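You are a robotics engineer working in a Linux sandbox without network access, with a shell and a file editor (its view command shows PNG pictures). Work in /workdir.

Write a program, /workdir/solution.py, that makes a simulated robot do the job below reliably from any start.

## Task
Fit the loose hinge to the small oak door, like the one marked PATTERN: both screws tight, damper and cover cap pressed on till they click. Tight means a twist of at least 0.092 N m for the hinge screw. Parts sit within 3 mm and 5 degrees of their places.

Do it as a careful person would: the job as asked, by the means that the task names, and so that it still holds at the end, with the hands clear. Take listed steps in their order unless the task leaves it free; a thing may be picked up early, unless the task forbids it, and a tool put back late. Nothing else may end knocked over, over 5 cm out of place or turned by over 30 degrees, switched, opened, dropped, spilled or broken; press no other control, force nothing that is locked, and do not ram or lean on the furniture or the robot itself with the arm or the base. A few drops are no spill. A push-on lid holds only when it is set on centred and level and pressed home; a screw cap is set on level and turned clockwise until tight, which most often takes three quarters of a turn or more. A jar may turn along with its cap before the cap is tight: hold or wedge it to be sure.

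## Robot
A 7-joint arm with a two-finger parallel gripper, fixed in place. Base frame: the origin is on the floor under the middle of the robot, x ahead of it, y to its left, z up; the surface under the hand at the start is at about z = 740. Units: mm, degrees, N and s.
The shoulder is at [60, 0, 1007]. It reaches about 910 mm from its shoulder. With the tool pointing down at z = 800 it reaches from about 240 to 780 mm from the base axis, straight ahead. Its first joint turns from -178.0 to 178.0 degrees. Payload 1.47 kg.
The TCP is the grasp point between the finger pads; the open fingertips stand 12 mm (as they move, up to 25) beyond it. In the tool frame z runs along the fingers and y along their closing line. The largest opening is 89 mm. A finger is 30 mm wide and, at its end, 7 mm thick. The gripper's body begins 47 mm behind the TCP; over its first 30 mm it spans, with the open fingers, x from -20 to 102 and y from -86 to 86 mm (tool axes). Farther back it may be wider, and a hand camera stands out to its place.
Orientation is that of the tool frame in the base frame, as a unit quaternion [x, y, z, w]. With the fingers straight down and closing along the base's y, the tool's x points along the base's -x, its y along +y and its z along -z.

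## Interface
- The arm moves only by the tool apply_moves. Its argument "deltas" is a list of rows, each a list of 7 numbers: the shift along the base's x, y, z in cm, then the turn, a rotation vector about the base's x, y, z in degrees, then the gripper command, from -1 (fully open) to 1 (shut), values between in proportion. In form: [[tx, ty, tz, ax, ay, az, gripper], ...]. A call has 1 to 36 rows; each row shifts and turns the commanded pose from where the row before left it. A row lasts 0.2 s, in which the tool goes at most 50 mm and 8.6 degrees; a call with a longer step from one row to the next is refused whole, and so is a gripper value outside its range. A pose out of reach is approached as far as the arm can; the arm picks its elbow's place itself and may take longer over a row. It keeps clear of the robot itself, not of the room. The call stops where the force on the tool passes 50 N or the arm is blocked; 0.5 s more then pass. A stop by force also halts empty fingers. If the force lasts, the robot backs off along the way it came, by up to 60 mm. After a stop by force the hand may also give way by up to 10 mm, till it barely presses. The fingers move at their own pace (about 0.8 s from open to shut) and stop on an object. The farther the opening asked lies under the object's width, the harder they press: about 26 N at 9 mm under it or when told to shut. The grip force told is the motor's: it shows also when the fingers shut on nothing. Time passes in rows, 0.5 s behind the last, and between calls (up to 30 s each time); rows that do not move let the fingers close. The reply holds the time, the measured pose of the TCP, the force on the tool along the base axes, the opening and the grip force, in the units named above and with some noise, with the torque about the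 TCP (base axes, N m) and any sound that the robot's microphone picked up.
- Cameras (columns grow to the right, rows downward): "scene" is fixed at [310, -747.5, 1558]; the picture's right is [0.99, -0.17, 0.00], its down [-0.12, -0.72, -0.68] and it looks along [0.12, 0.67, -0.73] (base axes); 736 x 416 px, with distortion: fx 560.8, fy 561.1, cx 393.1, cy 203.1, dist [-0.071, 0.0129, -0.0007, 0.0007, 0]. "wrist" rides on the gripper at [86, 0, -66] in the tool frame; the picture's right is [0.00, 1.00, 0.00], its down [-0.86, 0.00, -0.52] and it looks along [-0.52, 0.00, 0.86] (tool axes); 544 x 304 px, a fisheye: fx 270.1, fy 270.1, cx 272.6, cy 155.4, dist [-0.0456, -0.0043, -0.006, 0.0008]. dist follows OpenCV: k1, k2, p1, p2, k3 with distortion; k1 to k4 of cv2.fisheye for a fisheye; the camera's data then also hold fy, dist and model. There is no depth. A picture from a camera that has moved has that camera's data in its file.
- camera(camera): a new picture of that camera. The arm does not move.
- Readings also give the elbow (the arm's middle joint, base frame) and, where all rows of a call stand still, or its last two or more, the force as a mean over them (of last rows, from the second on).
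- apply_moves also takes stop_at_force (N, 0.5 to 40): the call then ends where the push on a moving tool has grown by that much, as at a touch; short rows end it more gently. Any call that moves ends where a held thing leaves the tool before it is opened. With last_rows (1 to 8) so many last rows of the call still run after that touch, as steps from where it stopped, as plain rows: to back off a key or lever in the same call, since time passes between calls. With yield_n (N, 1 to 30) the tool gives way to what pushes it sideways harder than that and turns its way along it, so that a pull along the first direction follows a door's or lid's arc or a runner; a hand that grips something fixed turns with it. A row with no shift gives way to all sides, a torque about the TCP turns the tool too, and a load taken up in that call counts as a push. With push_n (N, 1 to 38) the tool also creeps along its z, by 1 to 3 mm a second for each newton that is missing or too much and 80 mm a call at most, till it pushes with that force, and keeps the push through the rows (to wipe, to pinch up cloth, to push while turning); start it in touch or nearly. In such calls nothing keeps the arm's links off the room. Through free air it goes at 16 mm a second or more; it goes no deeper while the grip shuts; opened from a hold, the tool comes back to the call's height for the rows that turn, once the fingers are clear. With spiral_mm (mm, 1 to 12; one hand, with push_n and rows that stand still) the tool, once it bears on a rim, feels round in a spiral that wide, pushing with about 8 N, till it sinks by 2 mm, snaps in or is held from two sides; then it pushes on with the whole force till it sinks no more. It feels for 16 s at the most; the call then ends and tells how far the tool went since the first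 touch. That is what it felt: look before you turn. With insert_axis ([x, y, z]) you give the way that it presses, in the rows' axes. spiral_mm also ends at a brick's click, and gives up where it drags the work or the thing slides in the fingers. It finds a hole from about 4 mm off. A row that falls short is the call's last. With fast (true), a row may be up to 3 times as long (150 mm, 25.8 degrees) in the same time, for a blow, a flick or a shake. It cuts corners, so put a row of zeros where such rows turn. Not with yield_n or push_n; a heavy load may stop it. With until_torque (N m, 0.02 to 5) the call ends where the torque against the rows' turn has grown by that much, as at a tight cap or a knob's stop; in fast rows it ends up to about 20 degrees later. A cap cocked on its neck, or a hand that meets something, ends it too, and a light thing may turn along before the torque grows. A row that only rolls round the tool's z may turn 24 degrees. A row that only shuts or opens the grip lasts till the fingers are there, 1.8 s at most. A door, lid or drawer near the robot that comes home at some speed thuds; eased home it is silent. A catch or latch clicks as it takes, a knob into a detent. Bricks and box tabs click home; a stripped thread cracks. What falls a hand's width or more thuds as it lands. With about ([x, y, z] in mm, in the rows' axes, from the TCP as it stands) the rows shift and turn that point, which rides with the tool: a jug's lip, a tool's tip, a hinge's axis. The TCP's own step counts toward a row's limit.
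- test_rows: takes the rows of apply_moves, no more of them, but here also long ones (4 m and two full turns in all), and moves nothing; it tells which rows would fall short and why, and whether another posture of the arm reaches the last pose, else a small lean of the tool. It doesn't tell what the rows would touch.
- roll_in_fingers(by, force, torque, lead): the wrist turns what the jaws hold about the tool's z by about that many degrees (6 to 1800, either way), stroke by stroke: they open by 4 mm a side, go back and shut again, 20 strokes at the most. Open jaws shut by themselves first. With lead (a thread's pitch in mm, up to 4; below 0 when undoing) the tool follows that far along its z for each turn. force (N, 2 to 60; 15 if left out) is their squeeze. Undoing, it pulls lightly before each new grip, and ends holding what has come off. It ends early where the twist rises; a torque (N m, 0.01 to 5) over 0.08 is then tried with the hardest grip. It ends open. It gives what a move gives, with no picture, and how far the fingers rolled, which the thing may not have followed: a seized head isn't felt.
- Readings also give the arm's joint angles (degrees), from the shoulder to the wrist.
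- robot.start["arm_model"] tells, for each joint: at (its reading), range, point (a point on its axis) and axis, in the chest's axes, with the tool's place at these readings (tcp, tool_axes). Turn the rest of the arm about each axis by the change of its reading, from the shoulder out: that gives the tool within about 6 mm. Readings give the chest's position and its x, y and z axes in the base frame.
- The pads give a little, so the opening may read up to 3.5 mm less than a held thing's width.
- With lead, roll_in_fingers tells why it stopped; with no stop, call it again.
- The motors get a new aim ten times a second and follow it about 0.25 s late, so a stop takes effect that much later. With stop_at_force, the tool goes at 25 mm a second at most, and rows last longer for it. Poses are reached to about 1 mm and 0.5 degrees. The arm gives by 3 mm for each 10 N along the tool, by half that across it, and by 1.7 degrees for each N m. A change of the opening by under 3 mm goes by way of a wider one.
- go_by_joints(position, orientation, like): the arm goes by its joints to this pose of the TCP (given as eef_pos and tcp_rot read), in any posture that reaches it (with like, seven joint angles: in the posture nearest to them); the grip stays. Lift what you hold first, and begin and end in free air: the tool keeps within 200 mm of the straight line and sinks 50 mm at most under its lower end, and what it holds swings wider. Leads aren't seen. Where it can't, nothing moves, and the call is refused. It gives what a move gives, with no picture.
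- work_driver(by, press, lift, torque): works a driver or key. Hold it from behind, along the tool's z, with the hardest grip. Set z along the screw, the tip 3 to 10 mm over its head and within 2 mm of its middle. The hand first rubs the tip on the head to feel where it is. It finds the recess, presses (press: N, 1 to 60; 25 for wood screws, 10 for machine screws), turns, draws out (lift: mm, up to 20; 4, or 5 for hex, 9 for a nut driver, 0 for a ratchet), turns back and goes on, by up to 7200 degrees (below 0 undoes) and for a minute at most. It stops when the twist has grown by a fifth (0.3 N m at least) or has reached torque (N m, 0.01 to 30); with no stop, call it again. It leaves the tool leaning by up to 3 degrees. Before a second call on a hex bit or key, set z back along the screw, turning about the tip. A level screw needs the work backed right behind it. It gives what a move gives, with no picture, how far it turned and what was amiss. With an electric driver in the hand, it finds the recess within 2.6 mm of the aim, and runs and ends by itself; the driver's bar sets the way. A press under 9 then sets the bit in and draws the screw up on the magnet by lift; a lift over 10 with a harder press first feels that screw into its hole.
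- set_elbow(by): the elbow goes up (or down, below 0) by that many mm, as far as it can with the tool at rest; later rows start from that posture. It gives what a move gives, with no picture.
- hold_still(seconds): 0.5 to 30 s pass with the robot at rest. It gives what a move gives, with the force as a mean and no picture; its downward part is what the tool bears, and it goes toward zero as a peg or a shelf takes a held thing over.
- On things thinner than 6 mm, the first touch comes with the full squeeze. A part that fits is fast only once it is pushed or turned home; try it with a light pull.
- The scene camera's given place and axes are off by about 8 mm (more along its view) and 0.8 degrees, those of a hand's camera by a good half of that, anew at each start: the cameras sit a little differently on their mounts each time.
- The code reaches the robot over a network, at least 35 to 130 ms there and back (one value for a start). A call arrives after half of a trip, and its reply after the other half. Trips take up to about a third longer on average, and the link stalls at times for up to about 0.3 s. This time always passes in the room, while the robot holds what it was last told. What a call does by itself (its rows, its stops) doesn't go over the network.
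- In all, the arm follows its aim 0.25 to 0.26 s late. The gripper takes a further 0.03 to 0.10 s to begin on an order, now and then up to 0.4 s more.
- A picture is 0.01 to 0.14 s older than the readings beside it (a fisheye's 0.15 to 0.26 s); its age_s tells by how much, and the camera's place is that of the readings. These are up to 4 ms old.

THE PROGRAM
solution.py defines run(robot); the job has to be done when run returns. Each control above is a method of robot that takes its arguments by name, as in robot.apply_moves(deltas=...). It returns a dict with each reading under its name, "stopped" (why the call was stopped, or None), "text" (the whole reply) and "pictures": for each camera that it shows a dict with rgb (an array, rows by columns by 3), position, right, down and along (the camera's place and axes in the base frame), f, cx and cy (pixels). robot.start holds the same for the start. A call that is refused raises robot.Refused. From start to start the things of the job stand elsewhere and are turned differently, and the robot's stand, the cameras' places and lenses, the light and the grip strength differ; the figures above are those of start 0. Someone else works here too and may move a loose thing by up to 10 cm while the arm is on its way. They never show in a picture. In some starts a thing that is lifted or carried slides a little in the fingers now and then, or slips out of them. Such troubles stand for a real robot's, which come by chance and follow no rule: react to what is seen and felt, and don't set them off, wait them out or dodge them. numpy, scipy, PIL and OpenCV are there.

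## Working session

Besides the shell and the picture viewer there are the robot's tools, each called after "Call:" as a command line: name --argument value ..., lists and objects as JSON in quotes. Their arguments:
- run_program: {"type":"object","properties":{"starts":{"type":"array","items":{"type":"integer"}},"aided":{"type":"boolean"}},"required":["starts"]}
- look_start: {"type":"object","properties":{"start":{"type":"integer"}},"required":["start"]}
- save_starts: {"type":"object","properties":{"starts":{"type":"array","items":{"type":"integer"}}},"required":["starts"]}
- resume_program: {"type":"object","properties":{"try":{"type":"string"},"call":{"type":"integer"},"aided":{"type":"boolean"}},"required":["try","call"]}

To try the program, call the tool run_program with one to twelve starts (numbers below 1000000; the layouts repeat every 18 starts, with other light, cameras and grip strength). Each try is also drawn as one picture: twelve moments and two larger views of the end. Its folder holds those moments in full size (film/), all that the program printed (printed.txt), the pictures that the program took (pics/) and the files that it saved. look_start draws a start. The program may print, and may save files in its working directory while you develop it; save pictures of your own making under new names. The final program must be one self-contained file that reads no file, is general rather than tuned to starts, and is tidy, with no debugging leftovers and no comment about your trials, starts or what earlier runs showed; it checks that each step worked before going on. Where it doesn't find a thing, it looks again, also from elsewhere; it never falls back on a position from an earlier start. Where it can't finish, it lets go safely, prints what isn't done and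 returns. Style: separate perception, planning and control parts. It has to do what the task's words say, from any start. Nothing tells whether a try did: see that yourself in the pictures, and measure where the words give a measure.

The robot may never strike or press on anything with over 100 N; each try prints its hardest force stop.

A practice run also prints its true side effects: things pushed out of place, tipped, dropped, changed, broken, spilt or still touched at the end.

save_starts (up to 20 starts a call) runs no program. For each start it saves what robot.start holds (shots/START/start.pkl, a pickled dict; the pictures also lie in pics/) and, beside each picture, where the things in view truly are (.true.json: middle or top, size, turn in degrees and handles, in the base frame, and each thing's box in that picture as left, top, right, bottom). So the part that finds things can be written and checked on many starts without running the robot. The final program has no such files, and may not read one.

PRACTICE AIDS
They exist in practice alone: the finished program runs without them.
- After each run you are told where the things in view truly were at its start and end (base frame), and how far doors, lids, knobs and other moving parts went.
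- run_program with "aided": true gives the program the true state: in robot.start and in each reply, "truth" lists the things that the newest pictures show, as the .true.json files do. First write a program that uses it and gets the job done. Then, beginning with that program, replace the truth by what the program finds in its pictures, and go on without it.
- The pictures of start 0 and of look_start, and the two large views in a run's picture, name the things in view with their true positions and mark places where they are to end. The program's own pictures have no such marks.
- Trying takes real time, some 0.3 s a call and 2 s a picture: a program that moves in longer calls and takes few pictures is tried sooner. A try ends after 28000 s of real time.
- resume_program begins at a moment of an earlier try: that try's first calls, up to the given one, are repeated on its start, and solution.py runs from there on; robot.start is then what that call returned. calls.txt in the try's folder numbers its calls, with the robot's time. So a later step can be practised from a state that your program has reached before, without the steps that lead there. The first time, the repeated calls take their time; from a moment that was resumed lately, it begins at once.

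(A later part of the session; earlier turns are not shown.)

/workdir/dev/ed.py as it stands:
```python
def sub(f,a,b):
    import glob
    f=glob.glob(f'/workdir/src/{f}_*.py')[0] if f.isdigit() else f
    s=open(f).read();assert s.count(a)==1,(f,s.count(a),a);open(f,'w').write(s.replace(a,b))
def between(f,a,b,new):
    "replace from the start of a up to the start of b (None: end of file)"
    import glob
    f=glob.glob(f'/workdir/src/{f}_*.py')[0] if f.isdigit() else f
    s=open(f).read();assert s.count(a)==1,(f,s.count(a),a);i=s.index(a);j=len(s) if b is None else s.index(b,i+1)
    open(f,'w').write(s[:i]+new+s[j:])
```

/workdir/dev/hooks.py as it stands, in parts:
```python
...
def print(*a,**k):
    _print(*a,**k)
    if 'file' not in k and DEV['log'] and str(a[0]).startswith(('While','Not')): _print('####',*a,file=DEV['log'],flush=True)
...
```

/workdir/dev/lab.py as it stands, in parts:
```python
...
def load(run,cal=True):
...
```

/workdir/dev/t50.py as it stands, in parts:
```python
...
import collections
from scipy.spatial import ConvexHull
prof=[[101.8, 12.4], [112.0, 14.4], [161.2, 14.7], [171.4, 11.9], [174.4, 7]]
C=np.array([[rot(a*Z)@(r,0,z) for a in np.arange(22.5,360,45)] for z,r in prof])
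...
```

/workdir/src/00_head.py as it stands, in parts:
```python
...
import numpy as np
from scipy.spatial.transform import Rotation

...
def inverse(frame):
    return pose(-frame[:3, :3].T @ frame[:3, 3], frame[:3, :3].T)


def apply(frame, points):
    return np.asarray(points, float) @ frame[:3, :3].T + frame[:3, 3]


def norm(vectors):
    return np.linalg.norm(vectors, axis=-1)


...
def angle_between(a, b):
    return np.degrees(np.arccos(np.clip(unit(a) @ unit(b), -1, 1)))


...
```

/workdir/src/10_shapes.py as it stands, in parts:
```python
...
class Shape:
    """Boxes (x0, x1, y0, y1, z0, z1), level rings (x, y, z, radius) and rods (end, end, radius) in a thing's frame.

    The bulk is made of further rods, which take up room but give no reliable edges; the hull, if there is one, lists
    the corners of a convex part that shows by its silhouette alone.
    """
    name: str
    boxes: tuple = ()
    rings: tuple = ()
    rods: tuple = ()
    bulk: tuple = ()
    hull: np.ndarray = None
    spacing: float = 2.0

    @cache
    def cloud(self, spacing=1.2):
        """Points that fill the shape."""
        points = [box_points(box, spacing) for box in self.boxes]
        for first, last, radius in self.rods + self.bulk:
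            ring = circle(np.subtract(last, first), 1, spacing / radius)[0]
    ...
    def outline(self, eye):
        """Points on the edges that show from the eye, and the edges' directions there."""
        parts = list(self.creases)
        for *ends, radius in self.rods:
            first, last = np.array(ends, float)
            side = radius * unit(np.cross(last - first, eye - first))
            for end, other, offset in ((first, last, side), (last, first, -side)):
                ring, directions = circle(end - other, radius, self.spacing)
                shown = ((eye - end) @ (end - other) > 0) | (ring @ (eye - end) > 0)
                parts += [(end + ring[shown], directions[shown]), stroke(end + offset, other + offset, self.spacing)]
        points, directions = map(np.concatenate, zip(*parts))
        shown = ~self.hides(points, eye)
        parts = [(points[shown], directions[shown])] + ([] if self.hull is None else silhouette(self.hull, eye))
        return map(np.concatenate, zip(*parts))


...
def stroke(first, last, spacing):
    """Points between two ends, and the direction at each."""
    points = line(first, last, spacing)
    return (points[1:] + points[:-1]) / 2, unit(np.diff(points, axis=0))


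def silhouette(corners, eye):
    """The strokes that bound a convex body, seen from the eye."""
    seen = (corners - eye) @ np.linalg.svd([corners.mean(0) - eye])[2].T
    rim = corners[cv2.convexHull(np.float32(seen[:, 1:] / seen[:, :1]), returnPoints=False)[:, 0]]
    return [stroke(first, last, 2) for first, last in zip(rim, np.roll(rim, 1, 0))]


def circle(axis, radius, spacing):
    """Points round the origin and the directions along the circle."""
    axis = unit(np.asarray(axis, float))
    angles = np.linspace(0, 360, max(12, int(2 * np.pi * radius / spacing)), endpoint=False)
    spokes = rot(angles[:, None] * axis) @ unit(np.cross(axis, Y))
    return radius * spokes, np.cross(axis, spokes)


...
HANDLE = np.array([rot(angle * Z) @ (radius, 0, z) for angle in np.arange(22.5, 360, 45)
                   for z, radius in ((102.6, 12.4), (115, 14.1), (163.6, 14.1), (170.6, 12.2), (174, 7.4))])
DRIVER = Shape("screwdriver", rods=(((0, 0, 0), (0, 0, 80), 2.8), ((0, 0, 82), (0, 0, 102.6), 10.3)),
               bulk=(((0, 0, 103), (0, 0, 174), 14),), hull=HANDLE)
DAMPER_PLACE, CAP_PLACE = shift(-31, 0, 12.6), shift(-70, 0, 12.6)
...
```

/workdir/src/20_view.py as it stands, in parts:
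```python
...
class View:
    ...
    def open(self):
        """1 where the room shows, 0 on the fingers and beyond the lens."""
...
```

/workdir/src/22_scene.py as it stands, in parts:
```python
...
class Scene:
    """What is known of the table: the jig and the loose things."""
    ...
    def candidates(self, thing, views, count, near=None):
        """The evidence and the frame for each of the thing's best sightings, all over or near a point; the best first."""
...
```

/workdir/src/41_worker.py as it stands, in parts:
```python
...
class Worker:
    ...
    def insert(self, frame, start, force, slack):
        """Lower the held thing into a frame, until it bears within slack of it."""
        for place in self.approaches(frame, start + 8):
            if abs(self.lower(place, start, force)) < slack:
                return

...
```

```bash
cd /workdir && cat dev/t31.py; cat > dev/t52.py <<'E'
# replay every close-up examination of the screwdriver
import sys,re;sys.path.insert(0,'dev')
from lab import *
res=[];t0=time.time();n=0
for r in sorted(glob.glob('runs/03[5-9]*')+glob.glob('runs/0[45]*')):
    if not os.path.exists(r+'/pics.pkl'): continue
    ex=re.findall(r'#### \[(\d+)\] examine screwdriver at \[(.*?)\].*true \[(.*?)\] yaw \S+ tilt (\d+)',open(r+'/log.txt').read())
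    ex=[(int(c),np.array(a.split(),float),np.array(t.split(),float),int(k)) for c,a,t,k in ex]
    ex=[e for e in ex if norm(e[1]-e[2])<70];n+=1
    ex=list({tuple(e[2].round(-1)):e for e in ex if e[3]>3 or e[2][2]>96 or n%8==0}.values())[:5]
    if not ex: continue
    V,jig=load(r)
    for c,a,t,tilt in ex:
        vs=[v for v in V if v.p['call']<=c][-3:];s=Scene(jig)
        for th,f in zip(s.parts+[s.driver],vs[-1].p['frames']): th.frame=f
        out=s.candidates(s.driver,vs,3,apply(jig,a))
        if out: f=out[0][1];txt='%.2f err %4.1f dtilt %3.0f'%(out[0][0],norm(apply(inverse(jig)@f,(0,0,87))-t),angle_between(f[:3,2],Z)-min(tilt,180-tilt))
        else: txt='none'
        print('%-12s %4d %-16s t%3d'%(r[5:],c,t.round().astype(int).tolist(),tilt),txt,flush=True)
print(time.time()-t0)
E
python3 dev/t52.py > /tmp/before.txt; python3 - <<'E'
import sys;sys.path.insert(0,'dev')
from ed import *
between('10','def silhouette(','def circle','''def facet_edges(hull, eye):
    """The strokes along a convex body's outline and along its sharp creases, as far as they show from the eye."""
    facing, normals = hull.equations @ (*eye, 1) > 0, hull.equations[:, :3]
    return [stroke(*hull.points[np.delete(hull.simplices[face], corner)], 2)
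            for face in np.flatnonzero(facing) for corner, other in enumerate(hull.neighbors[face])
            if not facing[other] or (face < other and normals[face] @ normals[other] < 0.98)]


''')
sub('10','silhouette(self.hull, eye)','facet_edges(self.hull, eye)')
sub('10','''the hull, if there is one, lists
    the corners of a convex part that shows by its silhouette alone.''','''the hull, if there is one, is a
    part with facets.''')
sub('10','hull: np.ndarray = None','hull: ConvexHull = None')
sub('10','hull=HANDLE','hull=ConvexHull(HANDLE)')
sub('10','((102.6, 12.4), (115, 14.1), (163.6, 14.1), (170.6, 12.2), (174, 7.4))','((101.8, 12.4), (112, 14.4), (161.2, 14.7), (171.4, 11.9), (174.4, 7))')
sub('00','from scipy.spatial.transform','from scipy.spatial import ConvexHull\nfrom scipy.spatial.transform')
E
python3 dev/t52.py > /tmp/after.txt; paste /tmp/before.txt <(sed -E 's/.* t *[0-9]+ //' /tmp/after.txt)
```

```text
import sys; sys.path.insert(0,'/workdir/dev')
from lab import *
from multiprocessing import Pool
def one(run):
    out=[];V,jig=load(run);k=0
    for l in open(run+'/log.txt'):
        if '== set the second' in l: k=1
        if 'examine screw ' not in l: continue
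        c=int(l.split('[')[1].split(']')[0]);views=[v for v in V if v.p['call']<=c][-3:];s=Scene(jig)
        for t,f in zip(s.parts+[s.driver],views[-1].p['frames']): t.frame=f
        at=apply(jig,np.array(l.split('at [')[1].split(']')[0].split(),float));old=l.split(']')[2].split()[0]
        r=s.candidates(s.screws[k],views,3,at)
        trs=[t['centre'] for v in views for t in v.truth if 'hinge screw' in t['name']]+[(0,0,0)]
        for v in views: v.softened={};v.__dict__.pop('edges',0);v.__dict__.pop('colours',0)
        if r: m=apply(r[0][1],SCREW.middle);out.append((norm(trs-m).min(),r[0][0],old,run[5:],c,apply(inverse(jig),m).round(),r[0][1][2,2].round()))
        elif old!='none': out.append((99,0,old,run[5:],c,0,0))
    return out
if __name__=='__main__':
    cv2.setNumThreads(1)
    R=sum(Pool(2).map(one,sum((sorted(glob.glob('runs/'+a)) for a in sys.argv[1:]),[]),1),[])
    T=[r for r in R if r[0]<4];F=[r for r in R if r[0]>=4];print(len(T),len(F))
    for r in sorted(T,key=lambda r:r[1])[:10]+sorted(T,key=lambda r:-r[0])[:4]+sorted(F,key=lambda r:-r[1])[:25]: print('%.1f %.2f'%r[:2],*r[2:])
038_start34   288 [35, -130, 93]   t  1 1.59 err  0.6 dtilt   0	1.52 err  0.6 dtilt   0
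038_start36   301 [-167, -130, 13] t 90 1.61 err  0.4 dtilt   0	1.58 err  0.6 dtilt   0
038_start41   379 [-177, -154, 13] t 90 1.47 err  1.4 dtilt   0	1.46 err  1.3 dtilt   1
038_start41   427 [-273, -70, 13]  t 90 1.52 err  1.1 dtilt   1	1.53 err  1.3 dtilt   1
043_start46   388 [34, 136, 44]    t 90 1.59 err  1.3 dtilt   0	1.61 err  1.3 dtilt   0
043_start48   210 [35, -130, 93]   t  1 1.65 err  0.5 dtilt  -0	1.51 err  0.6 dtilt  -0
043_start48   286 [36, -131, 93]   t  1 1.66 err  0.3 dtilt  -0	1.52 err  0.2 dtilt  -0
043_start54   444 [-186, -147, 13] t 90 1.55 err  1.1 dtilt   1	1.54 err  1.2 dtilt   1
044_start57   291 [35, -130, 93]   t  1 1.66 err  0.2 dtilt  -0	1.58 err  0.2 dtilt  -0
044_start57   536 [-244, 203, 13]  t 90 1.58 err  1.4 dtilt   1	1.59 err  1.6 dtilt   1
044_start57   984 [-289, 170, 13]  t 90 1.65 err  0.7 dtilt   1	1.60 err  0.8 dtilt   1
044_start57  1068 [38, -130, 93]   t  1 1.66 err  0.6 dtilt   1	1.57 err  0.6 dtilt   1
044_start65   204 [34, -130, 93]   t  1 1.61 err  0.4 dtilt  -0	1.53 err  0.3 dtilt  -0
044_start65   298 [36, -131, 93]   t  1 1.62 err  0.2 dtilt   0	1.54 err  0.2 dtilt   0
050_start57   646 [35, -128, 93]   t  2 1.66 err  0.7 dtilt  -0	1.66 err  0.7 dtilt  -0
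050_start57   680 [-263, 148, 13]  t 90 1.66 err  1.5 dtilt   1	1.57 err  1.6 dtilt   1
050_start57   729 [-210, -211, 13] t 90 1.57 err  0.4 dtilt   1	1.58 err  0.6 dtilt   1
050_start57   753 [-259, 45, 13]   t 90 1.59 err  1.2 dtilt   1	1.51 err  1.4 dtilt   1
050_start57   776 [-221, -2, 13]   t 90 1.59 err  1.2 dtilt   0	1.53 err  1.4 dtilt   1
052_start73   365 [35, -130, 93]   t  1 1.61 err  0.6 dtilt  -0	1.49 err  0.4 dtilt  -0
056_start80   317 [34, -131, 93]   t  2 1.63 err  0.5 dtilt  -0	1.51 err  0.4 dtilt  -0
056_start87   800 [51, -121, 90]   t127 1.47 err  2.1 dtilt  73	1.35 err  1.3 dtilt  74
056_start88   273 [34, -130, 93]   t  1 1.67 err  0.1 dtilt  -0	1.49 err  0.2 dtilt  -0
056_start88   358 [36, -131, 93]   t  1 1.62 err  0.6 dtilt   1	1.47 err  0.7 dtilt   1
192.91131734848022	294.5563576221466
```

```bash
cd /workdir && ls && wc -l src/*.py && cat src/23_hold.py && cat src/41_worker.py
```

```text
Th.npy
a.txt
b.txt
dev
hin.pkl
hm.npz
mont.py
ov.py
pics
pl.py
runs
shots
solution.py
solution_034.py
src
src_old1
src_old2
src_old3
src_old4
src_old5
src_old6
start0
t.py
t2.py
t3.py
t4.py
t5.py
t6.py
t7.py
  104 src/00_head.py
  196 src/10_shapes.py
  233 src/20_view.py
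  184 src/21_parts.py
  108 src/22_scene.py
   17 src/23_hold.py
   76 src/30_kin.py
   34 src/31_plan.py
  129 src/32_grips.py
  202 src/33_planner.py
  107 src/40_arm.py
  267 src/41_worker.py
  233 src/50_job.py
    9 src/90_run.py
 1899 total
def fit_hold(shape, hold, view, descent, floor):
    """The hold on a thing that may have slid between the pads.

    One picture does not tell how far off the thing is; that follows from its meeting the floor after a descent.
    """
    frame, pads = view.tool @ inverse(hold), view.tool @ shift(z=18)
    forwards = unit(np.cross(pads[:3, 1], Z))
    slides = np.array([pose(along * forwards + across * pads[:3, 1]) for along in line(-30, 30, 0.4) for across in (-0.5, 0, 0.5)])
    results = []
    for pitch in range(-60, 61):
        pivoted = nudge(frame, (0, 0, 0, 0, pitch, 0), pads)
        frames = slides @ shift(z=floor + descent - apply(pivoted, shape.cloud(8))[:, 2].min()) @ pivoted
        scores = edge_scores(shape, frames, [view], 0.3) - 0.03 * abs(pitch) ** 0.5
        results.append((scores.max(), frames[scores.argmax()]))
    return inverse(max(results, key=score_of)[1]) @ view.tool


SURVEY_SPOTS = [(x, y, 25) for x, y in ((-190, -170), (-190, 90), (-190, 330), (20, 350), (220, 320), (220, 60), (90, -170))]
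SEARCH = np.array([pose(0.6 * count ** 0.5 * rot(137.5 * count * Z) @ X) for count in (0, *range(24))])   # an even spiral


class Worker:
    """Looks for things, picks them up, carries them and puts them down."""

    def __init__(self, robot):
        self.arm, self.kinematics = Arm(robot), Kinematics(robot.start)
        self.scene = self.held = self.hold = self.held_width = None
        self.failed_picks, self.troubles_in_hand = [], 0
        self.twists = itertools.cycle((20, 7, 33, 13, 27, 0))   # so that each new search looks from other sides

    def planner(self, without=None):
        return Planner(self.kinematics, self.scene.terrain(without or self.held))

    def travel(self, tool):
        """Go to a pose. A held thing goes slowly and low where the arm allows it, and comes down feeling its way."""
        arm, planner = self.arm, self.planner()
        points, path = hand_points(round(arm.gap)), []
        if self.held:
            points = np.vstack([points, apply(inverse(self.hold), self.held.shape.cloud(8))])
            path = planner.carriage(arm.angles, arm.aim, tool, points)
            arm.move(*path, step=21)
        if not path or self.kinematics.twisted(arm.angles, arm.aim):
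            swing, posture = planner.route(arm.angles, arm.aim, tool, points)
            arm.move(swing[0])
            arm.swing(swing, posture)
        arm.move(tool, **{"step": 5, "stop_at_force": 6} if self.held else {})

    def look_at(self, point, reach, count, twist=0):
        views = []
        for tool in self.planner().views(point, reach, count, twist):
            self.travel(tool)
            self.arm.grip(FULL_GAP)
            views.append(self.arm.look())
        return views

    def survey(self, twist=0):
        spots = apply(self.scene.jig, SURVEY_SPOTS) + 2 * twist * rot(25 * twist * Z) @ X
        return [view for spot in spots for view in self.look_at(spot, 290, 1, twist)]

    def get_bearings(self):
        """Find the jig, calibrate the hand's camera on it, and see roughly where the parts are."""
        views = []
        for attempt in range(4):
            self.scene = Scene(guess_jig([self.arm.overview(), *views])[attempt % 2])
            self.arm.camera.mount = CAMERA_MOUNT
            views = self.look_at(apply(self.scene.jig, (20, 70, 45)), 340, 4, 10 * attempt)
            jig, score = find_jig(views) if views else (None, 0)
            if score > 0.7:
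                break
        else:
            raise Trouble("the door in its jig was not found")
        self.scene = Scene(jig)
        views += self.survey()
        self.arm.camera.tint = table_tint(views, jig)
        close = self.look_at(apply(jig, (-10, 20, 33)), 170, 3)
        self.scene = Scene(calibrate(jig, views + close, (3, 2, 1.5, 1, 1))[0])
        for thing in self.scene.parts:
            thing.frame = next((frame for _, frame in self.scene.candidates(thing, views, 3)), None)

    def leads(self, thing):
        """Frames at which to look for the thing: where it was last seen, round about there, then all over the table."""
        if thing.frame is not None:
            yield thing.frame
            around = self.look_at(thing.middle, 260, 4)
            yield from (frame for _, frame in self.scene.candidates(thing, around, 5)[:2])
        for twist in itertools.islice(self.twists, 2):
            views = self.look_at(apply(self.scene.jig, (20, 70, 45)), 300, 3, twist) + self.survey(twist)
            yield from (frame for _, frame in self.scene.candidates(thing, views, 8)[:4])

    def locate(self, thing):
        """Measure in close views where the thing is, and what lies round it."""
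        best = (0, None, None)
        for lead in self.leads(thing):
            point = apply(lead, thing.shape.middle)
            views = self.look_at(point, 150 + thing.shape.size / 3, 3)
            best = max([best, *((*found, views) for found in self.scene.candidates(thing, views, 3, point))], key=score_of)
            if best[0] > thing.sure:
                break
        if best[0] < 0.75 * thing.sure:
            self.scene.misses.clear()
            raise Trouble(f"the {thing.shape.name} was not found")
        _, thing.frame, views = best
        thing.fell = False
        self.scene.note_clutter(views, thing.middle)

    def choose(self, thing, grips, suits):
        """The best grip that has not failed there yet and whose hold suits what is to follow, or None."""
        def failed(tool):
            return any(distance(tool, other) < 2.5 and np.abs((tool * other)[:3, :3].sum(0)).min() > 0.99
                       for other in self.failed_picks)

        possible = self.planner(thing).grips(thing, grips)
        return next((grip for grip in possible if not failed(thing.frame @ grip.hold) and suits(grip.hold)), None)

    def close_in(self, thing, hover):
        """Go to the hover pose, and make sure that the thing is still below."""
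        self.travel(hover)
        views, frame = best_views([self.arm.look()], thing.middle, self.scene.terrain(thing)), thing.frame
        if views and not shows(views, thing.shape, frame):
            self.locate(thing)
            if distance(thing.frame, frame) > 3:
                raise Trouble(f"the {thing.shape.name} is no longer where it was")
            self.travel(hover)

    def pick(self, thing, grip, exact=True):
        arm, tool = self.arm, thing.frame @ grip.hold
        arm.grip(grip.width + grip.spare)
        self.close_in(thing, backed_off(tool, grip.hover))
        arm.grip(grip.width + grip.spare)
        self.failed_picks.append(tool)
        grazing = self.scene.terrain(thing).clearance([tool], hand_points(grip.width), 0)[0] < (1 if exact else 3)
        if arm.move(shift(z=3 * grazing) @ tool, step=4, stop_at_force=6) and grazing:
            arm.touch(6, 3)
        if distance(arm.tool, tool) > 4:
            raise Trouble(f"the fingers did not get down to the {thing.shape.name}")
        arm.grip(0)
        if arm.empty:
            self.scene.misses.append(thing.middle)
        if arm.empty or (exact and abs(arm.gap - grip.width) > 2):
            raise Trouble(f"the fingers did not get hold of the {thing.shape.name}")
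        self.failed_picks.clear()
        self.held, self.hold, self.held_width = thing, lined_up(inverse(thing.frame) @ arm.tool, thing.shape), grip.width
        self.troubles_in_hand = 0
        arm.lift(12, step=4)

    def drag(self, thing):
        """Draw a thing out of a tight place with the shut fingertips; False where they cannot get at it."""
        arm, path = self.arm, self.planner(thing).dragging(thing)
        if path is None or (thing is self.scene.driver and thing.upright):
            return False
        self.travel(shift(z=HOVER) @ path[0])
        arm.move(0, shift(z=8) @ path[0], step=8)
        arm.touch(12)
        pressed = shift(z=arm.tool[2, 3] - path[0][2, 3] - 1.2)
        arm.move(pressed @ path[0])
        arm.move(pressed @ path[1], step=3, stop_at_force=10)
        thing.frame = pose((arm.tool - pressed @ path[0])[:3, 3] / 2) @ thing.frame
        arm.lift(HOVER)
        self.failed_picks.clear()
        return True

    def rearrange(self, thing):
        """Move a thing to where it can be taken well, and turn it as far towards upright as one grip allows."""
        def can_be_put_down(hold):
            return grips is TOPPLING_GRIPS or planner.parking(thing, lined_up(hold, thing.shape)) is not None

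        planner = self.planner(thing)
        if len(self.failed_picks) > 1 and self.drag(thing):
            return
        for grips in makeshift_grips(thing):
            if grip := self.choose(thing, grips, can_be_put_down):
                self.pick(thing, grip, exact=False)
                return self.park()
        self.failed_picks.clear()
        if not self.drag(thing):
            raise Trouble(f"the {thing.shape.name} cannot be gripped where it is")

    def fetch(self, thing, suits):
        """Pick a located thing up with a hold that suits what is to follow; where none can be had, move it first."""
        for _ in range(6):
            if len(self.failed_picks) < 3 and (grip := self.choose(thing, working_grips(thing), suits)):
                return self.pick(thing, grip)
            self.rearrange(thing)
            self.locate(thing)
        raise Trouble(f"the {thing.shape.name} does not come to lie well")

    def draw_out(self):
        """Lift the screwdriver from its stand, and feel sideways that its tip is free; if not, let it down again."""
        top = shift(z=DRIVER_HOVER - 12) @ self.arm.aim
        self.arm.move(top, step=21)
        if not self.arm.move(top @ shift(y=14), step=3, stop_at_force=3):
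            self.arm.move(top)
            self.arm.touch(DRIVER_HOVER + 4, 5)
            self.release(18, DRIVER_HOVER)
            raise Trouble("the screwdriver slid back into its stand")

    @property
    def held_frame(self):
        return self.arm.tool @ inverse(self.hold)

    def lower(self, frame, start, force):
        """Lower the held thing from start mm over a frame until it bears; returns how far above the frame it stopped."""
        arm, goal = self.arm, frame @ self.hold
        arm.lift(max(0, goal[2, 3] + start - arm.aim[2, 3]))
        if arm.move(shift(z=start) @ goal, step=5, stop_at_force=6):
            arm.touch(start + 3 + force / 3, force)
        return arm.tool[2, 3] - goal[2, 3]

    def release(self, spare=10, hover=HOVER):
        self.held.frame, self.held = self.held_frame, None
        self.arm.grip(self.arm.gap + spare)
        self.arm.move(backed_off(self.arm.aim, hover), step=12)

    def measure_hold(self, frame):
        """Find out anew how the held thing sits in the fingers, by a look and a touch on bare ground."""
        proving, floor = self.planner().proving(self.held.shape, frame, self.hold)
        self.travel(shift(z=25) @ proving @ self.hold)
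        view = self.arm.look()
        if not any(self.arm.touch(55, 3) for _ in range(2)):
            raise Trouble(f"the {self.held.shape.name} has slid too far in the fingers")
        self.hold = fit_hold(self.held.shape, self.hold, view, (view.tool - self.arm.tool)[2, 3], floor)
        self.arm.lift(10)
        if not self.planner().free([shift(z=1) @ frame @ self.hold], self.held_width, 0)[0]:
            raise Trouble(f"the {self.held.shape.name} has slid too far in the fingers")

    def approaches(self, frame, hover):
        """Bring the held thing over a frame and yield places to try round it, measuring the hold anew now and then."""
        self.travel(shift(z=hover) @ frame @ self.hold)
        view = self.arm.look()
        if abs(self.arm.gap - self.held_width) > 2.5:
            raise Trouble(f"the {self.held.shape.name} is no longer held properly")
        if shows([view], self.held.shape, self.held_frame):
            yield from frame @ SEARCH[:5]
        for count in (12, len(SEARCH)):
            self.measure_hold(frame)
            self.travel(shift(z=hover) @ frame @ self.hold)
            yield from frame @ SEARCH[:count]
            along_pads, farthest = unit(np.cross(self.arm.aim[:3, 1], Z)), self.held.shape.size / 14
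            yield from (pose(side * way * along_pads) @ frame for way in np.arange(3, farthest, 1.5) for side in (1, -1))
        raise Trouble(f"the {self.held.shape.name} does not go into place")

    def insert(self, frame, start, force, slack):
        """Lower the held thing into a frame, until it bears within slack of it."""
        for place in self.approaches(frame, start + 8):
            if abs(self.lower(place, start, force)) < slack:
                return

    def park(self):
        """Put the held thing down: the screwdriver into its stand, a part on free table, upright if the hold allows."""
        frame = self.planner().parking(self.held, self.hold) if self.troubles_in_hand < 3 else None
        if frame is None:
            self.travel(self.planner().laying(self.held, self.hold))
            self.arm.touch(80)
            self.release()
        elif self.held is self.scene.driver:
            self.insert(frame, 60, 5, 20)
            self.release(18, DRIVER_HOVER)
        else:
            self.travel(shift(z=12) @ frame @ self.hold)
            if self.lower(frame, 6, 3) < -3:
                self.arm.touch(HOVER)
            self.release()

    def recover(self):
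        """After a Trouble, get the hand empty and clear."""
        arm = self.arm
        with suppress(Trouble):
            arm.move(rest=3)
        if self.held and arm.empty:
            self.scene.note_fall(self.held, self.held_frame)
            self.held = None
        if not self.held:
            arm.grip(min(arm.gap + 8, FULL_GAP))
        arm.move(self.kinematics.within_reach(shift(z=15) @ arm.aim), step=8)
        if self.held:
            self.troubles_in_hand += 1
            self.park()

    def withdraw(self, home):
        self.recover()
        self.travel(home)
        self.arm.grip(FULL_GAP)
```

```bash
cd /workdir && cat dev/hooks.py dev/main.py dev/chk.py; cat dev/hd.py dev/t50.py dev/t51.py
```

```text
# development hooks, exec'd after the sources
import warnings;warnings.filterwarnings("ignore",message="Gimbal")
import pickle,time,os,traceback
np.set_printoptions(precision=2,suppress=True,linewidth=200)
DEV=dict(call=0,pics=[],truth={},worker=None,job=None,log=None,t0=time.time(),last=None,verbose=False)
def show(T): return np.r_[T[:3,3],Rotation.from_matrix(T[:3,:3]).as_euler('ZYX',degrees=True)].round(1)
def inj(T): return show(inverse(DEV['worker'].scene.jig)@T)
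def say(*a):
    if DEV['verbose']: print('[%d]'%DEV['call'],*a)
    if DEV['log']: print('####','[%d]'%DEV['call'],*a,file=DEV['log'],flush=True)
class Spy:
    def __init__(s,robot): s._r=robot;DEV['log']=open('log.txt','w');s.start=dict(robot.start);s.Refused=robot.Refused
    def __getattr__(s,name):
        def call(**k):
            try: r=getattr(s._r,name)(**k)
            except s.Refused as e: say('REFUSED',name,e);raise
            DEV['call']+=1;w=DEV['worker']
            if name=='camera':
                p=dict(r['pictures'][k['camera']]);p['truth']=r.get('truth');p['read']=DEV['last'];p['call']=DEV['call']
                p['tag']=[f.name for f in traceback.extract_stack()[-7:-2]]
                if w and w.held: p['held']=w.held.shape.name;p['hold']=w.hold
                if w and w.scene: p['frames']=[t.frame for t in w.scene.parts+[w.scene.driver]]
                DEV['pics'].append(p)
            elif 'eef_pos' in r:
                DEV['last']={a:b for a,b in r.items() if a not in('pictures','truth')}
                T=pose(r['eef_pos'],Rotation.from_quat(r['tcp_rot']).as_matrix());T=inverse(w.scene.jig)@T if w and w.scene else T
                d=np.array(k.get('deltas',[[0]*7]));ex=[l[:110] for l in r['text'].split('\n') if l.startswith(('heard','stopped','out of'))]
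                txt=' '.join(map(str,(DEV['call'],r['clock'],name[:5],len(d),(d[:,:6].sum(0)*[10,10,10,1,1,1]).round(1).tolist(),{a:b for a,b in k.items() if a not in('deltas','position','orientation','like')} or '','->',T[:3,3].round(1).tolist(),'hd %.0f'%heading_of(T),'F',r.get('mean force',r['wrist_force']),'Mz',r['torque'][2],'gap',r['finger_gap'],'q',np.round(r['joint angles']).astype(int).tolist(),[e.replace("the force on the tool changed by as much as was asked; the commanded pose now lies on the","force") for e in ex] or '')))
                print(txt,file=DEV['log'],flush=True)
                if DEV['verbose']>1: print(txt)
            return r
        return call
def true(name,near=None):
    key={'hinge':'loose','screw':'hinge screw','screwdriver':'driver'}.get(name,name)
    for p in DEV['pics'][::-1][:3]:
        ts=[t for t in p['truth'] or [] if key in t['name']]
        if ts:
            t=min(ts,key=lambda t:norm(t['centre']-near)) if near is not None else ts[0];J=DEV['worker'].scene.jig
            return 'true %s yaw %.0f tilt %s'%(apply(inverse(J),t['centre']).round(1),wrap(t['yaw']-show(J)[3]),t['tilt'])
    return ''
def after(cls,name,fn):
    old=getattr(cls,name) if isinstance(cls,type) else cls[name]
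    def new(*a,**k):
        r=old(*a,**k);fn(r,*a,**k);return r
    setattr(cls,name,new) if isinstance(cls,type) else cls.__setitem__(name,new)
def mid(shape,fr): return apply(inverse(DEV['worker'].scene.jig)@fr,shape.middle).round(1)
after(Scene,'candidates',lambda r,s,t,v,n,p=None:say('examine',t.shape.name,'at',apply(inverse(s.jig),p).round(),*(('%.2f'%r[0][0],inj(r[0][1])[3:],'mid',mid(t.shape,r[0][1])) if r else ('none',)),true(t.shape.name,p)) if p is not None else n>3 and say('cands',t.shape.name,*['%.2f %s'%(e,mid(t.shape,f).round()) for e,f in r[:4]]))
after(globals(),'shows',lambda r,v,sh,f:say('shows',sh.name,r,'%.2f'%edge_scores(sh,level_shifts(1,.5)@f,v,.3).max(),'mid',mid(sh,f),true(sh.name,f[:3,3])))
after(Job,'bites',lambda r,j:say('bites',r))
after(Job,'feel_head',lambda r,j,s,*a:say('proud %.1f'%j.proud[s]))
after(Job,'finger_stroke',lambda r,*a:say('finger pitch %.0f stroke %.0f'%(angle_between(r[0][:3,2],-Z),np.ptp(r[1]))))
after(Job,'drive',lambda r,*a:say('tight'))
after(Worker,'choose',lambda g,w,t,*a,**k:say('grip',t.shape.name,g and (show(g.hold@turn(x=180)),g.width,g.spare,round(g.cost))))
after(Worker,'lower',lambda h,w,fr,*a,**k:say('lower',w.held.shape.name,'%.1f'%h,(inverse(fr)@w.arm.tool@inverse(w.hold))[:2,3],w.arm.reading.get('heard','')))
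after(globals(),'fit_hold',lambda r,sh,h,v,*a:say('hold',sh.name,'change',show(h@inverse(r)),'mid',mid(sh,v.tool@inverse(r)),true(sh.name,v.tool[:3,3])))
def checkpoint(tag):
    w,j=DEV['worker'],DEV['job'];s=w.scene
    if DEV['pics'] and DEV['pics'][-1]['call']==DEV['call']: w.arm.move(w.arm.aim,rest=1)
    things=s.parts+[s.driver]
    pickle.dump(dict(jig=s.jig,cam=vars(w.arm.camera),frames=[t.frame for t in things],kin=vars(w.kinematics),aim=w.arm.aim,opening=w.arm.opening,hold=w.hold,held=things.index(w.held) if w.held else None,
        proud={things.index(k):v for k,v in j.proud.items()} if j else {},fast=[things.index(k) for k in j.fast] if j else []),open('state_%d.pkl'%DEV['call'],'wb'))
    say('==',tag,'clock',w.arm.reading['clock'],'real %.0f'%(time.time()-DEV['t0']))
def restore(robot,run,call):
    st=pickle.load(open(f'/workdir/runs/{run}/state_{call}.pkl','rb'));spy=Spy(robot);spy.start['arm_model']=pickle.load(open('/workdir/shots/0/start.pkl','rb'))['arm_model']
    w=DEV['worker']=Worker(spy);vars(w.kinematics).update(st['kin']);vars(w.arm.camera).update(st['cam']);w.scene=Scene(st['jig']);things=w.scene.parts+[w.scene.driver]
    for t,f in zip(things,st['frames']): t.frame=f
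    w.arm.aim,w.arm.opening,w.hold=st['aim'],st['opening'],st['hold'];w.held=None if st['held'] is None else things[st['held']];DEV['call']=call
    j=DEV['job']=Job(w);j.proud={things[k]:v for k,v in st['proud'].items()};j.fast={things[k] for k in st.get('fast',[])};return w,j
def dump():
    w=DEV['worker'];pickle.dump(DEV['pics'],open('pics.pkl','wb'))
    if w.scene: pickle.dump((w.scene.jig,w.arm.camera.mount,w.arm.camera.tint),open('cal.pkl','wb'))

after(Worker,'__init__',lambda r,w,*a:DEV.update(worker=w))
after(Job,'__init__',lambda r,j,*a:DEV.update(job=j))
_persist,_run=persist,run
def persist(w,name,*a):
    if w.scene: checkpoint(name)
    return _persist(w,name,*a)
_print=print
def print(*a,**k):
    _print(*a,**k)
    if 'file' not in k and DEV['log'] and str(a[0]).startswith(('While','Not')): _print('####',*a,file=DEV['log'],flush=True)
def run(robot):
    try: _run(Spy(robot))
    except Exception: traceback.print_exc(file=__import__('sys').stdout,limit=-4)
    say('real %.0f'%(time.time()-DEV['t0']));dump()
exec(open('/workdir/dev/all.py').read())
import glob,dis,builtins,re,ast
src=''.join(open(f).read() for f in sorted(glob.glob('/workdir/src/*.py')))
g={};code=compile(src,'all','exec');exec(code,g)
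def walk(c):
    yield c
    for k in c.co_consts:
        if hasattr(k,'co_code'): yield from walk(k)
print('undefined',{i.argval for c in walk(code) for i in dis.get_instructions(c) if i.opname=='LOAD_GLOBAL' and i.argval not in g and not hasattr(builtins,i.argval)})
names=[n.name for n in ast.walk(ast.parse(src)) if isinstance(n,(ast.FunctionDef,ast.ClassDef))]+[k for k in g if k.isupper()]
print('unused',[n for n in set(names) if len(re.findall(r'\b'+n+r'\b',src))<2])
print('lines',src.count('\n'),'longest',max(map(len,src.split('\n'))))
exec(open('/workdir/dev/all.py').read(),{})
import sys;sys.path.insert(0,'dev')
from lab import *
D=pickle.load(open('dev/held_driver.pkl','rb'))
for d in D:
    cam=Camera();cam.mount,cam.tint=d['mount'],d['tint'];p=d['p']
    d['v']=v=View(p,cam,p['read']['eef_pos'],p['read']['finger_gap']);d['fr']=v.tool@inverse(p['hold'])
    d['slant']=np.degrees(np.arctan2(p['hold'][2,0],-p['hold'][2,2]));d['name']='%s %d'%(d['run'],p['call'])
    d['err']=apply(d['fr'],(0,0,87))-d['true']['centre']
exec(open('dev/hd.py').read())
import collections
from scipy.spatial import ConvexHull
prof=[[101.8, 12.4], [112.0, 14.4], [161.2, 14.7], [171.4, 11.9], [174.4, 7]]
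C=np.array([[rot(a*Z)@(r,0,z) for a in np.arange(22.5,360,45)] for z,r in prof])
B=replace(DRIVER,hull=C.reshape(-1,3))
planes=ConvexHull(B.hull).equations
RP,RD=map(np.concatenate,zip(*[stroke(a,b,2) for ring in C[2:] for a,b in zip(ring,np.roll(ring,1,0))]))
ON=np.abs(RP@planes[:,:3].T+planes[:,3])<.01
class S2(Shape):
    def outline(s,eye):
        P,Dn=Shape.outline(s,eye);ok=~(ON&(planes@[*eye,1]<0)).any(1)
        return np.vstack([P,RP[ok]]),np.vstack([Dn,RD[ok]])
Cc=S2(**{f:getattr(B,f) for f in B.__dataclass_fields__})
AL=line(-12,12,.4);PI=np.arange(-16,17)
def table(shape,hold,view,descent,floor):
    frame, pads = view.tool @ inverse(hold), view.tool @ shift(z=PZ)
    forwards = unit(np.cross(pads[:3, 1], Z))
    slides = np.array([pose(along * forwards + across * pads[:3, 1]) for along in AL for across in (-0.5, 0, 0.5)])
    F,S=[],[]
    for pitch in PI:
        pivoted = nudge(frame, (0, 0, 0, 0, pitch, 0), pads)
        frames = slides @ shift(z=floor + descent - apply(pivoted, shape.cloud(8))[:, 2].min()) @ pivoted
        F.append(frames);S.append(edge_scores(shape, frames, [view], 0.3))
    return np.array(F),np.array(S)
PZ=10
out=[]
import re
for d in D:
    picks=[int(m) for m in re.findall(r'#### \[(\d+)\] grip screwdriver \(',open('runs/'+d['run']+'/log.txt').read())]
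    d['key']=(d['run'],max([c for c in picks if c<d['p']['call']],default=0))
    d['h0']=next(e for e in D if e['key']==d['key'])['p']['hold']
for d in D:
    if d['desc'] is None or (d['run']=='038_start35' and d['p']['call']<1700): continue
    out.append((d['name'],d['slant'],d['true'],d['v'].tool,[table(s,d['h0'],d['v'],d['desc'],d['jig'][2,3]+30.4) for s in (DRIVER,B,Cc)]))
pickle.dump(out,open('/tmp/t50.pkl','wb'))
import sys;sys.path.insert(0,'dev')
from lab import *
AL=np.repeat(line(-12,12,.4),3);PI=np.arange(-16,17)
tot=[]
for name,sl,t,tool,T in pickle.load(open('/tmp/t50.pkl','rb')):
    row=[];fw=unit(np.cross(tool[:3,1],Z));e=[]
    for F,S in T[::2]:
        for lam in (.03,.06,9):
            s=S-lam*np.abs(PI[:,None])**.5;i,j=np.unravel_index(s.argmax(),s.shape);f=F[i,j]
            e.append(((apply(f,(0,0,87))-t['centre'])@fw,angle_between(f[:3,2],Z)-t['tilt']))
            row.append('%4.1f %2.0f'%e[-1]+' p%2d %.2f,'%(PI[i],S[i,j]))
        row.append('|')
    tot.append(e)
    if sl>22 or t['tilt']>1 or sl<-5: print('%-17s %3.0f t%2d|'%(name,sl,t['tilt']),*row)
print(np.sqrt(np.mean(np.square(tot),0)).T)
```

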